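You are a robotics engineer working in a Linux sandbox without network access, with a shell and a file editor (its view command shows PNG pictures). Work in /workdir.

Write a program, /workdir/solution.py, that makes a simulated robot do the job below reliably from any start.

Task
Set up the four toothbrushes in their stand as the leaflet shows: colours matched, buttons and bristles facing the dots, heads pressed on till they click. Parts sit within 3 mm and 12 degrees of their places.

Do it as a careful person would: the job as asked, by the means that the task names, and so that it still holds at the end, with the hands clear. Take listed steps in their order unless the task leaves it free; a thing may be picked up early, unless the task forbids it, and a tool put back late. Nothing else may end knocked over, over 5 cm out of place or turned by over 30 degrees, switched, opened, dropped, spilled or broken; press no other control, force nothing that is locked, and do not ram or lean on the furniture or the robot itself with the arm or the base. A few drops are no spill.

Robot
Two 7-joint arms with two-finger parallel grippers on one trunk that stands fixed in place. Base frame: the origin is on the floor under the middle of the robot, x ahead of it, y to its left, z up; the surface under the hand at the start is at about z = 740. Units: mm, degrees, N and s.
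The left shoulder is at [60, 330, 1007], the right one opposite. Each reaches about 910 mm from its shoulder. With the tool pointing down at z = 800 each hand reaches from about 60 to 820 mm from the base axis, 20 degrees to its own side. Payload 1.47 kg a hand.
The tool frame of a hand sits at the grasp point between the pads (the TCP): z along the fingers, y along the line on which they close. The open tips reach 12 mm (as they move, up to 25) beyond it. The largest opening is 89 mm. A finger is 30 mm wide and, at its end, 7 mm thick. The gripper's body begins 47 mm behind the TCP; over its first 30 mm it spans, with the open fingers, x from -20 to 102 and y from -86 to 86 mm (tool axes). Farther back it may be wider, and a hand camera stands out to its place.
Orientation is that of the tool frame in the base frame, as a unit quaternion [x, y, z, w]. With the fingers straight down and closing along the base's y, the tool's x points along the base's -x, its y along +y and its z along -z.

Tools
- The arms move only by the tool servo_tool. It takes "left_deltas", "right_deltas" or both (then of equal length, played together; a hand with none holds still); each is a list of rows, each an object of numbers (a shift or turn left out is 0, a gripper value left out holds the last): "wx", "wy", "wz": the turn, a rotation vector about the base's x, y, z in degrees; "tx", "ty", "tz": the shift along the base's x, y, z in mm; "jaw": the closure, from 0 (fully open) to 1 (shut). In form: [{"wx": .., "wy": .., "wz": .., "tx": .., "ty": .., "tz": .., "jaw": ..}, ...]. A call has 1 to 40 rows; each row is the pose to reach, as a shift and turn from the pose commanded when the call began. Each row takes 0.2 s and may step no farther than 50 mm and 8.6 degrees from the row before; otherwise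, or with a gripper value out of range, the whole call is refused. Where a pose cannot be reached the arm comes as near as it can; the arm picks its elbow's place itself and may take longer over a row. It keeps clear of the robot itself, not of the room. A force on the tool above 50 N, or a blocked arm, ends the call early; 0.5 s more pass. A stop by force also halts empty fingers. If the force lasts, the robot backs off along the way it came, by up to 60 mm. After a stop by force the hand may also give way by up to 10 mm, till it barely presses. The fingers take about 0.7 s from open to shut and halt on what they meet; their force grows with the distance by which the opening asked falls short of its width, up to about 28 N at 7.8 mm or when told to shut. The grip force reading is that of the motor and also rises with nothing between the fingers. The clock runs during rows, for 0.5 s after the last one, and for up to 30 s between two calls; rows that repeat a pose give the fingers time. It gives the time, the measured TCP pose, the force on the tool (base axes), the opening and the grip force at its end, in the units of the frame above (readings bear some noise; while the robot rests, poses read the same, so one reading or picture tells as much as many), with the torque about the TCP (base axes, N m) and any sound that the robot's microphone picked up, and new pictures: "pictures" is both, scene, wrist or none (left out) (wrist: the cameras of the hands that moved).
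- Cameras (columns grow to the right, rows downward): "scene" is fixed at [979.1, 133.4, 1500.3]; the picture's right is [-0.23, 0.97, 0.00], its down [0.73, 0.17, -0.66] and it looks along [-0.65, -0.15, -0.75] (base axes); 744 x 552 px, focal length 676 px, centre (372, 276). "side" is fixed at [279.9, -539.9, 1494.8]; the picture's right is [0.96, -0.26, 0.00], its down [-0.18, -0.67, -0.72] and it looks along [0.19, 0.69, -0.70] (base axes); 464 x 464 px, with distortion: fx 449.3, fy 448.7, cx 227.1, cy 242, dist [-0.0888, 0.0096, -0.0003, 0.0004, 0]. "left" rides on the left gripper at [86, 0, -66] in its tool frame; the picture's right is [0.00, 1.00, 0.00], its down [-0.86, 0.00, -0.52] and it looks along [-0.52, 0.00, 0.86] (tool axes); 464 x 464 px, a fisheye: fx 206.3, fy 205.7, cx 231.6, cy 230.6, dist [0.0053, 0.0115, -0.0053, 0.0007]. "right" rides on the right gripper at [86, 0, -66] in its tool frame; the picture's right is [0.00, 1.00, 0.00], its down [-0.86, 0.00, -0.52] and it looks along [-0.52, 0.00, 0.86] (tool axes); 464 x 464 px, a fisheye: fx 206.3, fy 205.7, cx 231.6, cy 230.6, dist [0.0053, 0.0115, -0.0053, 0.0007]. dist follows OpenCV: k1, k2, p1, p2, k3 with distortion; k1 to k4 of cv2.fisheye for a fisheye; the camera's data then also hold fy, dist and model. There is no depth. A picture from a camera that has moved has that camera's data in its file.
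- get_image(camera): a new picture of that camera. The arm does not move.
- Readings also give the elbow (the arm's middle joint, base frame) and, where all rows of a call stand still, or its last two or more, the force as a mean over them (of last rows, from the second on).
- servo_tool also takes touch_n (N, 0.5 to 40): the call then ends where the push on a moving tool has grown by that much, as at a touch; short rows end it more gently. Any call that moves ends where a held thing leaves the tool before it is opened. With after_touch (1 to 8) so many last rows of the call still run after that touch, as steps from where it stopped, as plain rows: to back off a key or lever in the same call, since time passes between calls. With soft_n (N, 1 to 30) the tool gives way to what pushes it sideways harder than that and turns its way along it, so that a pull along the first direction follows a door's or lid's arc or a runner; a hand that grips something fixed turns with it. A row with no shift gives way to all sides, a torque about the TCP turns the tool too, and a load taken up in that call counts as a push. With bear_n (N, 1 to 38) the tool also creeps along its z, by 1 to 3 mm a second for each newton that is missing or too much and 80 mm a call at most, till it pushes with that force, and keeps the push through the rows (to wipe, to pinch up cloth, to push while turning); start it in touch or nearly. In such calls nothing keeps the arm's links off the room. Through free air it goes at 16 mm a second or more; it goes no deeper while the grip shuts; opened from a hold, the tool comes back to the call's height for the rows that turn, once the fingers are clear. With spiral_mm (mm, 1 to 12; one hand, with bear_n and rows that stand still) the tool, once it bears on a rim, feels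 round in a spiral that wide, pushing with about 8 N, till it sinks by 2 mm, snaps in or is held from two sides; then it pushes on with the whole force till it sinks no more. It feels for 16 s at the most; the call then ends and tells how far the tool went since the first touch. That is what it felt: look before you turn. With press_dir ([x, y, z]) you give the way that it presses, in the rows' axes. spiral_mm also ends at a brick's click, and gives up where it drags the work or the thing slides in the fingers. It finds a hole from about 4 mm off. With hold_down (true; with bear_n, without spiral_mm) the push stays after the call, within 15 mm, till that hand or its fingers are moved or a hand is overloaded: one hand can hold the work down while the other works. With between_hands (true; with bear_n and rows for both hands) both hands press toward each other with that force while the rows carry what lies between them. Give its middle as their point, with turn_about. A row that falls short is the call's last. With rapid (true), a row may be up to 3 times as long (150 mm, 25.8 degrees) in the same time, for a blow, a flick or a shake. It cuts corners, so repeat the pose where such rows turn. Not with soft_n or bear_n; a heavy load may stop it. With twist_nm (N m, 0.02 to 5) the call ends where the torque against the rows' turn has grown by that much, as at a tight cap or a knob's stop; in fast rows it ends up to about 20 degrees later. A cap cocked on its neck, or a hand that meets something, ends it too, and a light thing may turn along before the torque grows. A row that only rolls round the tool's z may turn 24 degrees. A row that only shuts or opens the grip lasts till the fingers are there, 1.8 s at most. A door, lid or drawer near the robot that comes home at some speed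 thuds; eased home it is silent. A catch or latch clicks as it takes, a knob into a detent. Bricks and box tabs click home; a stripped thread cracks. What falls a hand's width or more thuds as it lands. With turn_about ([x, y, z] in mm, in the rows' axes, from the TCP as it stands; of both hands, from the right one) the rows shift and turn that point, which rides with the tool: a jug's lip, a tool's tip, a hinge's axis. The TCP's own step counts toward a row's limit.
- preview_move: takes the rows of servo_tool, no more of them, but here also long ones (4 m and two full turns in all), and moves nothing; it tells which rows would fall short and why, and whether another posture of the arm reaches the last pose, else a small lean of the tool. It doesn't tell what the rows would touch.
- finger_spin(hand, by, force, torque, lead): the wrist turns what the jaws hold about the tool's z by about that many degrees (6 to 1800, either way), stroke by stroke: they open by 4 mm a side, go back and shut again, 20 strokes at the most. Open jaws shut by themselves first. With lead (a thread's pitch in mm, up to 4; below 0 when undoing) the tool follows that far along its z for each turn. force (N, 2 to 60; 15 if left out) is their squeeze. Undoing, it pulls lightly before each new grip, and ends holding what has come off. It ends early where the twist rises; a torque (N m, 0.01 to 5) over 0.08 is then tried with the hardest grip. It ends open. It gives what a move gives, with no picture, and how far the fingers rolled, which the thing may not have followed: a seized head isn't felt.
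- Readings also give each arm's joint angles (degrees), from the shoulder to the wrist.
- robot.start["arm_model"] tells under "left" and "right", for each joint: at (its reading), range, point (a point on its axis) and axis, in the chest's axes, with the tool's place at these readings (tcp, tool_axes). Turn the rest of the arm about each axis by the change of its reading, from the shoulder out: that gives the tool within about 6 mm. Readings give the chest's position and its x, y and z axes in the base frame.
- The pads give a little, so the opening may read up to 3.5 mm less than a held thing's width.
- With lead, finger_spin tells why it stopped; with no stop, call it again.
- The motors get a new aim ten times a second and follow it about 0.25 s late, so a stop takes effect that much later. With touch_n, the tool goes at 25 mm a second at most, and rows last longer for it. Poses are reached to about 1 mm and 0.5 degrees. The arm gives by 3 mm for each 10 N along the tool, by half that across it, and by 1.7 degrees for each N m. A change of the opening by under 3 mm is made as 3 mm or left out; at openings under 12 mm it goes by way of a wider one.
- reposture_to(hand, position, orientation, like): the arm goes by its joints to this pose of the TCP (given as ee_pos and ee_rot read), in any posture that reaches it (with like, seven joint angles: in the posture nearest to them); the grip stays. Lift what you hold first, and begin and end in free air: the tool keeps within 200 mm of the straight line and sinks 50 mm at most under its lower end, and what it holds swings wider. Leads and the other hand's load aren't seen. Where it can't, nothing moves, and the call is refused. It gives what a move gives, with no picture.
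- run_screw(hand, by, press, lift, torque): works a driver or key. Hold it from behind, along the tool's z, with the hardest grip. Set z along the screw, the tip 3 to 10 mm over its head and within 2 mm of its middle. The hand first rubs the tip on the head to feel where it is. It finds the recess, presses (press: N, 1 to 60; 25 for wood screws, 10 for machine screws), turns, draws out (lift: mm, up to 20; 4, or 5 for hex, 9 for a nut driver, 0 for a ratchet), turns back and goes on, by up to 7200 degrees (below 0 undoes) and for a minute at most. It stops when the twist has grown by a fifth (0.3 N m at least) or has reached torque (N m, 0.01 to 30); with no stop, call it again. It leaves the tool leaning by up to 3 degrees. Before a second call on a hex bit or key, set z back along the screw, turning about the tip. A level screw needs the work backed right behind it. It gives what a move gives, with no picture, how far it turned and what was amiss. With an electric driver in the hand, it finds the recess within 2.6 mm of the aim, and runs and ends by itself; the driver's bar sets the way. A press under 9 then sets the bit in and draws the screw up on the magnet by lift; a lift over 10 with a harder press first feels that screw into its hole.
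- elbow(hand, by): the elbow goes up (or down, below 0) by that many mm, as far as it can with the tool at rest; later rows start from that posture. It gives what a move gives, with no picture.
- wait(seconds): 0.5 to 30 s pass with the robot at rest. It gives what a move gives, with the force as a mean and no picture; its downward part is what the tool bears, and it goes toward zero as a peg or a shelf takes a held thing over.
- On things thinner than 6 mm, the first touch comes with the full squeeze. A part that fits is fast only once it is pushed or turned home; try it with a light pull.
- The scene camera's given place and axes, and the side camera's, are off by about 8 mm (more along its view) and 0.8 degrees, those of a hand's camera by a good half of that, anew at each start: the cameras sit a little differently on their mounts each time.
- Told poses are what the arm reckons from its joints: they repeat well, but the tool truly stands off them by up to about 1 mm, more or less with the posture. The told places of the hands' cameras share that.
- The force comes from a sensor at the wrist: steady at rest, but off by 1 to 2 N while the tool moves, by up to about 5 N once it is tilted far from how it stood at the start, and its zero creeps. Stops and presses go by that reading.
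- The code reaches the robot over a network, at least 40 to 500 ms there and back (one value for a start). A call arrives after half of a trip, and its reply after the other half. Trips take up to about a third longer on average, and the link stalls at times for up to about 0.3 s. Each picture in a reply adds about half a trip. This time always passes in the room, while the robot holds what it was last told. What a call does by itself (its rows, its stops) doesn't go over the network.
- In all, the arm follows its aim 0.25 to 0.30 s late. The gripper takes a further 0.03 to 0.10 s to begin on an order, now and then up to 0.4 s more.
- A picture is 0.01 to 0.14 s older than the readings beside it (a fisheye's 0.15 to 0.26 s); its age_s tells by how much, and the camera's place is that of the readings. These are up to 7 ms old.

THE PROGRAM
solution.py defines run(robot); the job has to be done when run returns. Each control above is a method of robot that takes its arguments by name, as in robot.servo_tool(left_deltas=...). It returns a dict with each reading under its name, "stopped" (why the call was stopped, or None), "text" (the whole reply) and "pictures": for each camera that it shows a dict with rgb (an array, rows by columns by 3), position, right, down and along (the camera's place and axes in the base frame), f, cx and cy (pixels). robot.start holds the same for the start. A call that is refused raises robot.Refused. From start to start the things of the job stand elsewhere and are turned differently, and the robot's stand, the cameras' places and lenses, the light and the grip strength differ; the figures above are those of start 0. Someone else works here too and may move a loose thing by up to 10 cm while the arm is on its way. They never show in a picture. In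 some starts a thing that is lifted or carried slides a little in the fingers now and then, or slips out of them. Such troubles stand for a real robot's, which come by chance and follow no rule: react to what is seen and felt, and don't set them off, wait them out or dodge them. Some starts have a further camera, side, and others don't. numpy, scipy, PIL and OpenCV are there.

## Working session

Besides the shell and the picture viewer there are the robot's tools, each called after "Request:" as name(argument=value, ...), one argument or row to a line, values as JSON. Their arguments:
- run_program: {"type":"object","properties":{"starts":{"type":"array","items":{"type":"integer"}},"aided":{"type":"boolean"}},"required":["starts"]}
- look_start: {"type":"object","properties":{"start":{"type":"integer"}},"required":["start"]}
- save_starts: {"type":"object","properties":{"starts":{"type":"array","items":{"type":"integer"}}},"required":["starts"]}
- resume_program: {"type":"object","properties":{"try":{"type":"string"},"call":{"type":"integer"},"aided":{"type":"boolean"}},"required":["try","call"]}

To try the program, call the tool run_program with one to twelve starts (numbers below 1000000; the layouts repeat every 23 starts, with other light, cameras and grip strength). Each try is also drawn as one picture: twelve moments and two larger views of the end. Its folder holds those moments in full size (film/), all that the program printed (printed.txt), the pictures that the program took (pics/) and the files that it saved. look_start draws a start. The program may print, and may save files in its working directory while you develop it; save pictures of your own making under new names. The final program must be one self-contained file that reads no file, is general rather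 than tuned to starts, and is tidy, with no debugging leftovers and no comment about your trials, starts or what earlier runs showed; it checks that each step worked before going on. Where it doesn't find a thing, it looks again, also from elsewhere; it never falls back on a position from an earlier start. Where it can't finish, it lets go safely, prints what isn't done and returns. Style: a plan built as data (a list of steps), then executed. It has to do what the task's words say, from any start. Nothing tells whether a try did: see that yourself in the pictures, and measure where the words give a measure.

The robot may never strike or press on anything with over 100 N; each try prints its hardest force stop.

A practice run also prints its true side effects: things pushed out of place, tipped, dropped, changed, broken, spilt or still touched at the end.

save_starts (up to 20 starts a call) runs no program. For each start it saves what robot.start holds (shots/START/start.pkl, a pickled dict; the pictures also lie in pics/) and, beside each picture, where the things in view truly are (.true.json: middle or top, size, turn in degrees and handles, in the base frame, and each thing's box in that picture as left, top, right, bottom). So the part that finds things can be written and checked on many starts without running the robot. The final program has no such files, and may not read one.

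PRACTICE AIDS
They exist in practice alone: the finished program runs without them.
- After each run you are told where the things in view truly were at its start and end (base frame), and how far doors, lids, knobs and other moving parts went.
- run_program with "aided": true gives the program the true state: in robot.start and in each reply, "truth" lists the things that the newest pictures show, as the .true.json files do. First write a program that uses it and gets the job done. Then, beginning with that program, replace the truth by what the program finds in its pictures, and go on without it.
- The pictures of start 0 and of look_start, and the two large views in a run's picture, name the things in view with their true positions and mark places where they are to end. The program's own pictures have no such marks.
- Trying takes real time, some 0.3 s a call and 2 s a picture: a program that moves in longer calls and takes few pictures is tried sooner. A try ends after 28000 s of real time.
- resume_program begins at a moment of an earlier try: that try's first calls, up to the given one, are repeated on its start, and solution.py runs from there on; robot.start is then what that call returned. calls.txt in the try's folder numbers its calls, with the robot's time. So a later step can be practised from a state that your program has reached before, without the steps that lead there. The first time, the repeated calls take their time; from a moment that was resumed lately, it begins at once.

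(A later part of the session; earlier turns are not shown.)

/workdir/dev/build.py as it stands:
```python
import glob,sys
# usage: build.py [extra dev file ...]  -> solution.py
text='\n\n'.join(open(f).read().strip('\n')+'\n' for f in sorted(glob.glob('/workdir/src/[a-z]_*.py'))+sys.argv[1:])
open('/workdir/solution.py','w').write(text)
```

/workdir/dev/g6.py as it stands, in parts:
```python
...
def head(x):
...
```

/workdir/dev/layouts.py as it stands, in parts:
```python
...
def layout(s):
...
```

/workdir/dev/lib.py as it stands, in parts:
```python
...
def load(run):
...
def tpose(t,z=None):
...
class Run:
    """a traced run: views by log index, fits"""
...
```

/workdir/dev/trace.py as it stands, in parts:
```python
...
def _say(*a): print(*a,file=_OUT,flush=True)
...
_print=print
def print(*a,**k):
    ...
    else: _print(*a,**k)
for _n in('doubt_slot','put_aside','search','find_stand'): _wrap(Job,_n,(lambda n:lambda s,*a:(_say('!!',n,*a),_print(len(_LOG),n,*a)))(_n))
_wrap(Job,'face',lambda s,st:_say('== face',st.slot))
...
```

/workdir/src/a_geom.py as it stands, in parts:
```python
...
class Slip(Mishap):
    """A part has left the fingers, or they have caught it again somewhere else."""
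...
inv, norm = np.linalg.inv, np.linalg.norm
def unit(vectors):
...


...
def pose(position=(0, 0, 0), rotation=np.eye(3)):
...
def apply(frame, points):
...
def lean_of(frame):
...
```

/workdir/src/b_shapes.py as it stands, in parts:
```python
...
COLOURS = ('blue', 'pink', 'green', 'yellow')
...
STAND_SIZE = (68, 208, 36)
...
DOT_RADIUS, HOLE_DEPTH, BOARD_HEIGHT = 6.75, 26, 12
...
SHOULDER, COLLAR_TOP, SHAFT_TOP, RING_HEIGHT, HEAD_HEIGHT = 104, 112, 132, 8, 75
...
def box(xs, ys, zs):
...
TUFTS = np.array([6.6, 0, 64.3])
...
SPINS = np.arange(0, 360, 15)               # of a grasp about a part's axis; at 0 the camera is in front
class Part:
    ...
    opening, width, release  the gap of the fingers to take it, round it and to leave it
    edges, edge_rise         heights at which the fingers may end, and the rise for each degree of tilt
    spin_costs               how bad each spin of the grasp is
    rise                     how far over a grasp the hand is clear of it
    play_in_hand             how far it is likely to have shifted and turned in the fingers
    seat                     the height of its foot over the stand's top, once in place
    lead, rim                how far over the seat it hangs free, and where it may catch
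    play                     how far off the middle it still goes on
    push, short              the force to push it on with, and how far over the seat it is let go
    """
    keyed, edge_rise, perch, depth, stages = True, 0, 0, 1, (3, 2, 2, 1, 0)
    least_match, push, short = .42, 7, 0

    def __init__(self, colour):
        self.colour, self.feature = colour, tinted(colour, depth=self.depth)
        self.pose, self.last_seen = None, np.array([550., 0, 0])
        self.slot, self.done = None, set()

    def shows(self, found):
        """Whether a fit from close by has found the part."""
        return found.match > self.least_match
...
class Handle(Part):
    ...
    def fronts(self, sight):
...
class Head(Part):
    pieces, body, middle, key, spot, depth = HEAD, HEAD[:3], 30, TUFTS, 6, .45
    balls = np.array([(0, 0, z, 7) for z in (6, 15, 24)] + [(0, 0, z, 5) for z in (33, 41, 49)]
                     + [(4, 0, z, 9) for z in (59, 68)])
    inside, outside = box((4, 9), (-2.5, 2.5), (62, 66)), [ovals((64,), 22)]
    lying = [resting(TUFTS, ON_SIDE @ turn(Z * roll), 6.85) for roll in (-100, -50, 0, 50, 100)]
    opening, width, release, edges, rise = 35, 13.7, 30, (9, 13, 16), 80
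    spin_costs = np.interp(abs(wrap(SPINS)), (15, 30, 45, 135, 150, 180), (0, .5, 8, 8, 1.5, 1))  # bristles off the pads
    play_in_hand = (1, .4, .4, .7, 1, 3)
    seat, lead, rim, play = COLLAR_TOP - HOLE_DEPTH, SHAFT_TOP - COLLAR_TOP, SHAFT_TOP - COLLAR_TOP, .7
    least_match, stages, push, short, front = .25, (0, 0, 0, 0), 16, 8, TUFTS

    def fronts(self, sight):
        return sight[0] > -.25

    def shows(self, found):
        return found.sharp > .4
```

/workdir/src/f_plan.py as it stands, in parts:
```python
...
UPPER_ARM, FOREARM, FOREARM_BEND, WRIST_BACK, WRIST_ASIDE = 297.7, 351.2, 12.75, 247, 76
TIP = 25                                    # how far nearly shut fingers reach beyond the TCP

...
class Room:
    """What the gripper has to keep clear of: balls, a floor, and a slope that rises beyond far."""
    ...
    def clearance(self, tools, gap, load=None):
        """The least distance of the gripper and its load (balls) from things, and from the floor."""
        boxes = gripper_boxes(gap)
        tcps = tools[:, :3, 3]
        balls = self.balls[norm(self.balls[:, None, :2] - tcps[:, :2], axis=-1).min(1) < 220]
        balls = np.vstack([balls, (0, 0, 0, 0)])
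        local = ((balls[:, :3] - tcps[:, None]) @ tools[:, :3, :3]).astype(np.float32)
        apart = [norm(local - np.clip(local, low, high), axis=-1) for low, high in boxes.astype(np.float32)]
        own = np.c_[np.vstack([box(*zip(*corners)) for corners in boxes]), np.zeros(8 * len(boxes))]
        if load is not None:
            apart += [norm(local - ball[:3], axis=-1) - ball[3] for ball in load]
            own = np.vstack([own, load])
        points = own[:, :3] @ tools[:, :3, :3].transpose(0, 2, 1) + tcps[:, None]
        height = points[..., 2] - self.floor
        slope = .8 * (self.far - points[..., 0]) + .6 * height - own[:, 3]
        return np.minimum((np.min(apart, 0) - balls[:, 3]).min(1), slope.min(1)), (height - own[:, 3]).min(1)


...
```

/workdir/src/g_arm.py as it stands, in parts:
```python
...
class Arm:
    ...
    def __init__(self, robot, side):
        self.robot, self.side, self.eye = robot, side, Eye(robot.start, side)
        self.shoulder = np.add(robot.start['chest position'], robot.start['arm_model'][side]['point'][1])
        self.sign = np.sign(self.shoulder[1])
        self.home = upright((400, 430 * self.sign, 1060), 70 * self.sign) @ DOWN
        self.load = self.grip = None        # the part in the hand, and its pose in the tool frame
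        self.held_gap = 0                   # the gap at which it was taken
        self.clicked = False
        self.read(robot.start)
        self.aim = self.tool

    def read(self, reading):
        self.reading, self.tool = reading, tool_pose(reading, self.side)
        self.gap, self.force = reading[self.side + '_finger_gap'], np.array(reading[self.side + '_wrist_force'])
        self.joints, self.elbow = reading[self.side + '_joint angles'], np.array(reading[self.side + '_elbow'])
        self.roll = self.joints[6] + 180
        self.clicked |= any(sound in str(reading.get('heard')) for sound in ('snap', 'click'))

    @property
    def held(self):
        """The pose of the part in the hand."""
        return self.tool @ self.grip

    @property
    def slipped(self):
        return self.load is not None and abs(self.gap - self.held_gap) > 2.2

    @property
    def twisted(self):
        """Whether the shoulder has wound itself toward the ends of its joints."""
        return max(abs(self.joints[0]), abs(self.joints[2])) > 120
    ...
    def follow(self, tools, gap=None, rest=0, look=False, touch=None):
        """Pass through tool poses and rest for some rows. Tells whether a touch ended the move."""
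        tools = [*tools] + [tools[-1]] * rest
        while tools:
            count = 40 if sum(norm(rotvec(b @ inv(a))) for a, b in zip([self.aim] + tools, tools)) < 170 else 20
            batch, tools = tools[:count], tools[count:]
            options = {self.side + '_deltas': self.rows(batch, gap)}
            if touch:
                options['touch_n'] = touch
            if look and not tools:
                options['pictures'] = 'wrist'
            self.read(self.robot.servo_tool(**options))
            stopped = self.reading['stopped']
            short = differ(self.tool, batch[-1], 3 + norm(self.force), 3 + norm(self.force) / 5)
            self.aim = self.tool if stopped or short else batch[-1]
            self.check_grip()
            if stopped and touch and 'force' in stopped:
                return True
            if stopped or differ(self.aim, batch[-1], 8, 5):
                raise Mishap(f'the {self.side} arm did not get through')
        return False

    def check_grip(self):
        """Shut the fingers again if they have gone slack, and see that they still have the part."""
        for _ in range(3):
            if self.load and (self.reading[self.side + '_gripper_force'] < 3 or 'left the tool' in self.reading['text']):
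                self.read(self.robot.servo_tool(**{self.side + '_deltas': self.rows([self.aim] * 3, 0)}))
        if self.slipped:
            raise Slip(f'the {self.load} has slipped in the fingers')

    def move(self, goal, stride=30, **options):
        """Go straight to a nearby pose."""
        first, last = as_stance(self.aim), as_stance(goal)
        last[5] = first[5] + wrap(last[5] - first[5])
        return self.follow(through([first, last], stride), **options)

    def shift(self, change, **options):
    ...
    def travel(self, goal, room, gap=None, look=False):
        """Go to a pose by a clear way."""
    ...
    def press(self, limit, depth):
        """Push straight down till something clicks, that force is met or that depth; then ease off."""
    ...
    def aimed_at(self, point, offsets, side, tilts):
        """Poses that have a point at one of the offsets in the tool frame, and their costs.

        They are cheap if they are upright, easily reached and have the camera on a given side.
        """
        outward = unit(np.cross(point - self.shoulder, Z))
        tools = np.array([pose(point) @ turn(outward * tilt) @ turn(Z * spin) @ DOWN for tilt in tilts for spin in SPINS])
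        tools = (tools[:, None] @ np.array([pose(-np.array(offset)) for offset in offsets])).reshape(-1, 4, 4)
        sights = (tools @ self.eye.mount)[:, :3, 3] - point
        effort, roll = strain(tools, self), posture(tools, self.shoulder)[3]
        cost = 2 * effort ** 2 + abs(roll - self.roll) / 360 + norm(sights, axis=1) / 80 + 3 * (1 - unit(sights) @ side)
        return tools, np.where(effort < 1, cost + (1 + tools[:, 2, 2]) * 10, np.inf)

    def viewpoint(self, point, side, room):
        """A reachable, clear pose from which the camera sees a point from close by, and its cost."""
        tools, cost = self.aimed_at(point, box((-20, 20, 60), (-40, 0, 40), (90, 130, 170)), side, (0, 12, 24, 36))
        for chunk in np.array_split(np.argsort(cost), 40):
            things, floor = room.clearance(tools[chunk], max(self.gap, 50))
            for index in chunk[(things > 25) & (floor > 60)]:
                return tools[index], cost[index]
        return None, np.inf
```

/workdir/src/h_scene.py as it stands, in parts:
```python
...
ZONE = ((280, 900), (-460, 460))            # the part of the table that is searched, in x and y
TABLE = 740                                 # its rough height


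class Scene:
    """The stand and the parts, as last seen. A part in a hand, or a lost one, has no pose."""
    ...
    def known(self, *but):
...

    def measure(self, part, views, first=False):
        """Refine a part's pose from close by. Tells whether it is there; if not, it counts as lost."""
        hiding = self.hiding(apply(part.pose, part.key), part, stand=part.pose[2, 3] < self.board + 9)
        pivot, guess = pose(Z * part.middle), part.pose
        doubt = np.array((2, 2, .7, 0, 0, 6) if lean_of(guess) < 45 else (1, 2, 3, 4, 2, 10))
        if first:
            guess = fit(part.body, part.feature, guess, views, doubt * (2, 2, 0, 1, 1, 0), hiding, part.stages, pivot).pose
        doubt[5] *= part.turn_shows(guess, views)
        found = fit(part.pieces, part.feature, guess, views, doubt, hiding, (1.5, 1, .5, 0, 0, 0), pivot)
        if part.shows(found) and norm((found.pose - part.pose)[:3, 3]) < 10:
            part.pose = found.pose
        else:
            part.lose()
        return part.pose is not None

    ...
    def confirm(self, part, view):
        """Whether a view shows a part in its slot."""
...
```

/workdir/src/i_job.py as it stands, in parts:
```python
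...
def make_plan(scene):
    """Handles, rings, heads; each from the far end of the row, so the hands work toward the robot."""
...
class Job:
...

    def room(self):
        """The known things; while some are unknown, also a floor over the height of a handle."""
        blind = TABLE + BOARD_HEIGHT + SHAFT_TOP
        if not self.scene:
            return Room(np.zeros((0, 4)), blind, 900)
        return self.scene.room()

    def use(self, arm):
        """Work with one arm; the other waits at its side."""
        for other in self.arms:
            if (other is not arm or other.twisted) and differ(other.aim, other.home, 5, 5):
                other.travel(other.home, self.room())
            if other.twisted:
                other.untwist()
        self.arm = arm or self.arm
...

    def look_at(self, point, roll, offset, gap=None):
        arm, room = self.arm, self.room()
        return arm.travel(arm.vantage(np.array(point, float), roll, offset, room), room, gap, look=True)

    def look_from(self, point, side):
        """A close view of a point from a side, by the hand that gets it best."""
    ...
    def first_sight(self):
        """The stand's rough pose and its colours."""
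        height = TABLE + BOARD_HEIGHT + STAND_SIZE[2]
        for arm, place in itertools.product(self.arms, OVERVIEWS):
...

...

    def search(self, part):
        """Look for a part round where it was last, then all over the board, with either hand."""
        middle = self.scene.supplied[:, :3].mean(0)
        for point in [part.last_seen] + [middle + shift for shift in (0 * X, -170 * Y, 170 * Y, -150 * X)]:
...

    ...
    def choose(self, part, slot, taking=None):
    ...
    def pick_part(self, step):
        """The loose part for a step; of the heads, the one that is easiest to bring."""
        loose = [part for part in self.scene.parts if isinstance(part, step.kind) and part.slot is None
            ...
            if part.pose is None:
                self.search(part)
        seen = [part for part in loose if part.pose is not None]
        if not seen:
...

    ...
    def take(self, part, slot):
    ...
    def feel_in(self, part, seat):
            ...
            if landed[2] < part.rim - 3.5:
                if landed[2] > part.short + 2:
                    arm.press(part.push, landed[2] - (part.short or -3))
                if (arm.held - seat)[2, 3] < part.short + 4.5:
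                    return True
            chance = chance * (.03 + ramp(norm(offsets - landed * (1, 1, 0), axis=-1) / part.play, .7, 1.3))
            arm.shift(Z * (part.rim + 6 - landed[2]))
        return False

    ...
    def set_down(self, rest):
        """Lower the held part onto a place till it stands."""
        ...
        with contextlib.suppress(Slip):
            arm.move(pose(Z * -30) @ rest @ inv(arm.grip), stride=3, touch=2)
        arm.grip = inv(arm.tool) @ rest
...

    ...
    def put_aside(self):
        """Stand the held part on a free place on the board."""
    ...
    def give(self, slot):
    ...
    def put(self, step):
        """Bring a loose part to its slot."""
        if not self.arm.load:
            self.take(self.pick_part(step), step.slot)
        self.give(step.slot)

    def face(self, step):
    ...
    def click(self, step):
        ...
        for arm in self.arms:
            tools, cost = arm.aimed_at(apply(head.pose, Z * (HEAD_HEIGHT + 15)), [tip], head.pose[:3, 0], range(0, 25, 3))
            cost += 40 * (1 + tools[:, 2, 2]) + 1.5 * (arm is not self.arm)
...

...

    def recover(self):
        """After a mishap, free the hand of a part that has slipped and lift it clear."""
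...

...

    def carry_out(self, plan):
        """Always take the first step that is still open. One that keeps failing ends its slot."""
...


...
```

```bash
cd /workdir && cat > dev/ed.py <<'E'
def sub(f,a,b,n=1):
    f='/workdir/'+f; s=open(f).read(); assert s.count(a)>=1,(f,a); open(f,'w').write(s.replace(a,b,n))
E
python3 - <<'E'
import sys; sys.path.insert(0,'dev'); from ed import sub
g='src/g_arm.py'
sub(g,"""        self.held_gap = 0                   # the gap at which it was taken
        self.clicked = False
""","""        self.held_gap = 0                   # the gap at which it was taken
        self.clicked = False
""")
sub(g,"""    @property
    def slipped(self):
        return self.load is not None and abs(self.gap - self.held_gap) > 2.2

""","""    @property
    def slack(self):
        return self.reading[self.side + '_gripper_force'] < 3 or 'left the tool' in self.reading['text']

""")
sub(g,"""            self.check_grip()
            if stopped and touch and 'force' in stopped:
""","""            if self.load and (self.slack or abs(self.gap - self.held_gap) > 2.2):
                raise Slip(f'the {self.load} has slipped in the fingers')
            if stopped and touch:
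""")
s=open(g).read(); a=s.index("    def check_grip"); b=s.index("    def move(")
open(g,'w').write(s[:a]+'''    def tighten(self):
        """Shut the fingers anew after a slip. Tells whether they still have the part."""
        load, self.load = self.load, None
        for _ in range(4):
            self.follow([self.aim], gap=0, rest=3)
            if not self.slack:
                break
        if self.gap > 2.5:
            self.load, self.held_gap = load, self.gap
        return self.load is not None

'''+s[b:])
f='src/f_plan.py'
sub(f,"""        height = points[..., 2] - self.floor
        slope = .8 * (self.far - points[..., 0]) + .6 * height - own[:, 3]
        return np.minimum((np.min(apart, 0) - balls[:, 3]).min(1), slope.min(1)), (height - own[:, 3]).min(1)
""","""        slope = .8 * (self.far - points[..., 0]) + .6 * (points[..., 2] - BOARD) - own[:, 3]
        things = np.minimum((np.min(apart, 0) - balls[:, 3]).min(1), slope.min(1))
        return things, (points[..., 2] - self.floor - own[:, 3]).min(1)
""")
sub(f,"TIP = 25 ","BOARD = 752                                 # the rough height of the work board\nTIP = 25 ")
sub('src/h_scene.py',"TABLE = 740                                 # its rough height\n","")
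sub('src/h_scene.py','''    def measure(self, part''','''    def find_in_slot(self, part, slot, view):
        """Whether a part that has slipped over its seat has dropped into it."""
        for height in part.stops:
            part.pose, part.slot, part.done = pose(Z * height) @ self.seat(part, slot), slot, {'put'}
            if self.confirm(part, view):
                return True
        part.pose, part.slot, part.done = None, None, set()
        return False

    def measure(self, part''')
b='src/b_shapes.py'
sub(b,"    least_match, push, short = .42, 7, 0\n","    least_match, push, stops = .42, 7, (0,)\n")
sub(b,"least_match, stages, push, short, front = .25, (0, 0, 0, 0), 16, 8, TUFTS","least_match, stages, push, stops, front = .25, (0, 0, 0, 0), 16, (8, 13.5), TUFTS")
sub(b,"    push, short              the force to push it on with, and how far over the seat it is let go\n","    push, stops              the force to push it on with; how far over the seat it is let go or may stop\n")
j='src/i_job.py'
sub(j,'''    def room(self):
        """The known things; while some are unknown, also a floor over the height of a handle."""
        blind = TABLE + BOARD_HEIGHT + SHAFT_TOP
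        if not self.scene:
            return Room(np.zeros((0, 4)), blind, 900)
        return self.scene.room()
''','''    def room(self, wary=False):
        """The known things; to be wary of unknown ones, with a floor at the height of a handle."""
        room = self.scene.room() if self.scene else Room(np.zeros((0, 4)), BOARD, 800)
        if wary or not self.scene:
            room.floor += SHAFT_TOP
        return room
''')
sub(j,"other.travel(other.home, self.room())","other.travel(other.home, self.room(wary=True))")
sub(j,"arm, room = self.arm, self.room()\n        return arm.travel(arm.vantage","arm, room = self.arm, self.room(wary=True)\n        return arm.travel(arm.vantage")
sub(j,"height = TABLE + BOARD_HEIGHT + STAND_SIZE[2]","height = BOARD + STAND_SIZE[2]")
sub(j,'''    def search(self, part):
        """Look for a part round where it was last, then all over the board, with either hand."""
''','''    def search(self, part, slot):
        """Look for a part where it was last, then all over the board, with either hand."""
        seat = self.scene.seat(part, slot)
        if norm(part.last_seen[:2] - seat[:2, 3]) < 15:
            if self.scene.find_in_slot(part, slot, self.look_from(apply(seat, part.key), seat[:3, 0] + 1.5 * Z)):
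                return
''')
sub(j,"""                self.search(part)
        seen""","""                self.search(part, step.slot)
            if part.slot is not None:
                return None
        seen""")
sub(j,'''"""The loose part for a step; of the heads, the one that is easiest to bring."""''','''"""The loose part for a step, if one is needed; of the heads, the one that is easiest to bring."""''')
sub(j,"""        if not self.arm.load:
            self.take(self.pick_part(step), step.slot)
        self.give(step.slot)
""","""        if not self.arm.load and (part := self.pick_part(step)):
            self.take(part, step.slot)
        if self.arm.load:
            self.give(step.slot)
""")
sub(j,"""                if landed[2] > part.short + 2:
                    arm.press(part.push, landed[2] - (part.short or -3))
                if (arm.held - seat)[2, 3] < part.short + 4.5:
""","""                if landed[2] > part.stops[0] + 2:
                    arm.press(part.push, landed[2] - (part.stops[0] or -3))
                if (arm.held - seat)[2, 3] < part.stops[0] + 4.5:
""")
sub(j,"arm.shift(Z * (part.rim + 6 - landed[2]))","arm.shift(Z * (part.rim + 6 - (arm.held - seat)[2, 3]))")
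sub(j,"arm.move(pose(Z * -30) @ rest","arm.move(pose(Z * -45) @ rest")
s=open(j).read(); a=s.index("    def recover(self"); b=s.index("    def carry_out(")
open(j,'w').write(s[:a]+'''    def recover(self, mishap):
        """After a mishap, free the hand of a part that has slipped and lift it clear."""
        arm, part = self.arm, self.arm.load
        if part and isinstance(mishap, Slip):
            part.last_seen = arm.held[:3, 3]
            if arm.tighten():
                arm.grip = arm.grip @ pose(-Z * (part.lead + 10))
                if norm(part.last_seen[:2] - self.origin[:2, 3]) < 5:
                    self.set_down(self.origin)
                else:
                    self.put_aside()
        if not arm.load and arm.gap < 30:
            arm.follow([arm.aim], gap=36)
        if self.room().clearance(arm.tool[None], arm.gap)[0][0] < 25 or arm.tool[2, 3] < BOARD + 100:
            arm.shift(Z * 60, stride=15)

    def attempt(self, action, *details):
        """Do something, and recover if it goes wrong."""
        for _ in range(3):
            try:
                return action(*details)
            except (Mishap, self.robot.Refused) as mishap:
                print(mishap)
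                action, details = self.recover, [mishap]

'''+s[b:])
sub('dev/trace.py',"(_say('!!',n,*a),_print(len(_LOG),n,*a))","(_say('!!',n,*a),_print(len(_LOG),n,*a[:1]))")
E
python3 dev/build.py dev/trace.py && python3 -c "import solution" && cat > dev/t1.py <<'E'
exec(open('/workdir/dev/lib.py').read())
# lowest grip force while holding
for run in ('013_start0','013_start1','013_start2'):
    out=open(f'/workdir/runs/{run}/out.txt').read().splitlines(); R=Run(run); v=[]
    for l in out:
        if l[0].isdigit() and 'held' in l:
            i=int(l.split()[0]); side={'l':'left','r':'right'}[l.split()[1]]; v.append((R.L[i-1][1][side+'_gripper_force'],i))
    print(sorted(v)[:6],max(v))
E
python3 dev/t1.py
cat > dev/h8.py <<'E'
# offline: grasp choice + viewpoints for all layouts, from the true places
exec(open('dev/lib.py').read())
sys.path.insert(0,'dev'); from layouts import layout
class Rb: pass
def world(s):
    r=Rb(); r.start=pickle.load(open(f'shots/{s}/start.pkl','rb')); job=Job(r); L=layout(s)
    sc=job.scene=Scene(tpose([t for t in L if 'stand' in t['name']][0],788),list(COLOURS))
    for t in L:
        for w,K in(('handle',Handle),('ring',Ring),('head',Head)):
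            if w in t['name']:
                p=[p for p in sc.parts if type(p) is K and p.pose is None and (K is Head or p.colour==t['name'].split()[0])][0]; p.pose=tpose(t)
    sc.supplied=np.array([(*p.pose[:3,3],14) for p in sc.known()]); return job
def vp(job,p,up):
    pt=apply(p.pose,p.front); side=unit(p.pose[:3,0]+up*Z); o=[(*a.viewpoint(pt,side,job.room()),a) for a in job.arms]; T,c,a=min(o,key=lambda x:x[1]+.7*(x[2] is not job.arm))
    if T is None: return '[none]'
    s=unit(apply(inv(p.pose),(T@a.eye.mount)[:3,3])-p.front); return f"[{a.side[0]}{np.degrees(np.arctan2(s[1],s[0])):.0f},{np.degrees(np.arcsin(s[2])):.0f}{'' if p.fronts(s) else '!!'}]"
if __name__=='__main__':
  for s in map(int,sys.argv[1:]) if sys.argv[1:] else range(23):
    job=world(s); sc=job.scene; out=f'{s}:'
    for st in make_plan(sc):
        if st.action=='put':
            p=job.pick_part(st); out+=' '+(vp(job,p,.7) if p.keyed else ''); g=job.choose(p,st.slot); job.arm=g.arm
            out+=f"{g.arm.side[0]}{SPINS[g.spin]}/{180-lean_of(g.tool):.0f}"+('' if g.final else 'RELAY')+(f'!{g.cost:.0f}' if g.cost>12 else '')
            p.pose=sc.seat(p,st.slot); p.slot=st.slot
        elif st.action=='face': out+=vp(job,p,1.5)
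    print(out)
E
python3 dev/h8.py 0 1 5 10
```

```text
[(27.1, 144), (27.3, 108), (27.4, 63), (27.4, 64), (27.4, 110), (27.4, 204)] (28.9, 112)
[(27.2, 223), (27.3, 172), (27.4, 75), (27.4, 194), (27.5, 21), (27.5, 195)] (28.7, 246)
[(0.1, 92), (26.3, 93), (27.5, 39), (27.6, 36), (27.6, 65), (27.6, 69)] (28.6, 26)
0: [l-7,56]l90/0 [l21,73!!]l90/0 [l18,56]l90/0 [l4,54]l90/0 l135/8 l15/0 l75/0 l45/0 [l4,64]l30/0[l18,67] [l-3,64]l150/8[l18,67] [l-1,64]l30/16[l18,67] [l3,56]r330/8[r-11,67]
1: [l-12,56]r90/24 [l17,61]l270/24 [l29,67!!]l270/16 [l-1,54]l0/0 r75/16 r300/16 r195/8 r90/0 [r-16,63]r330/16[r67,73] [r8,55]r330/16[r88,83] [r-21,63]l30/24!12[l10,75] [l-3,64]r330/8[r42,73]
5: [l4,56]l90/0 [l18,73!!]l90/0 [l-12,73!!]l90/0 [l-6,56]l90/0 l135/16 l135/8 r270/8 r240/0 [r-0,64]l210/8[l11,61] [l8,63]l90/0[l9,61] [l-2,63]l255/8[l7,61] [l10,64]r330/8[r20,64]
10: [l4,54]l0/8 [l12,54]l90/0 [l12,61]l90/0 [l-7,56]l90/0 l180/16 r105/8 r75/0 r90/0 [r3,56]l30/8[l-15,78] [l-14,57]l30/8[l-36,76] [l-3,64]l105/0!14[l3,81] [l-1,64]r330/8[r21,73]
```

```bash
cd /workdir && python3 - <<'E'
import sys; sys.path.insert(0,'dev'); from ed import sub
g='src/g_arm.py'
sub(g,"norm(sights, axis=1) / 80 + 3 * (1 - unit(sights) @ side)","norm(sights, axis=1) / 80 - unit(sights) @ side")
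sub(g,"They are cheap if they are upright, easily reached and have the camera on a given side.","They are cheap if they are upright, easily reached and have the camera on a given side;\n        the longer that vector, the more it counts.")
sub(g,"box((-20, 20, 60), (-40, 0, 40), (90, 130, 170)), side, (0, 12, 24, 36))","box((-60, -20, 20, 60), (-40, 0, 40), (60, 95, 130, 170)), 10 * side, range(0, 37, 12))")
sub(g,"np.argsort(cost), 40)","np.argsort(cost), 80)")
sub('src/i_job.py',"[tip], head.pose[:3, 0], range","[tip], 3 * head.pose[:3, 0], range")
E
python3 dev/h8.py 0 1 5 10; python3 dev/build.py dev/trace.py && python3 -c "import solution"
```

```text
0: [l8,50]l90/0 [l12,58]l90/0 [l18,40]l90/0 [l-2,50]l90/0 l135/8 l15/0 l75/0 l45/0 [l-6,48]l30/0[l2,59] [l7,48]l150/8[l2,59] [l4,48]l30/16[l2,59] [l3,50]r330/8[r-11,62]
1: [l3,50]r90/24 [l7,58]l270/24 [l5,52]l270/16 [l-7,50]l0/0 r75/16 r300/16 r195/8 r90/0 [r-16,58]r330/16[r45,74] [r-1,48]r330/16[r19,66] [r-21,58]l30/24!12[l7,59] [l-7,48]r330/8[r12,69]
5: [l4,50]l90/0 [l21,57]l90/0 [l7,51]l90/0 [l-6,50]l90/0 l135/16 l135/8 r270/8 r240/0 [r-11,48]l210/8[l11,57] [l3,48]l90/0[l9,57] [l-7,48]l255/8[l7,57] [l-1,48]r330/8[r5,59]
10: [l-2,50]l0/8 [l18,50]l90/0 [l11,57]l90/0 [l-7,50]l90/0 l180/16 r105/8 r75/0 r90/0 [r3,50]l30/8[l-10,73] [l-3,48]l30/8[l-7,70] [l7,48]l105/0!14[l-1,70] [l4,48]r330/8[r2,59]
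```

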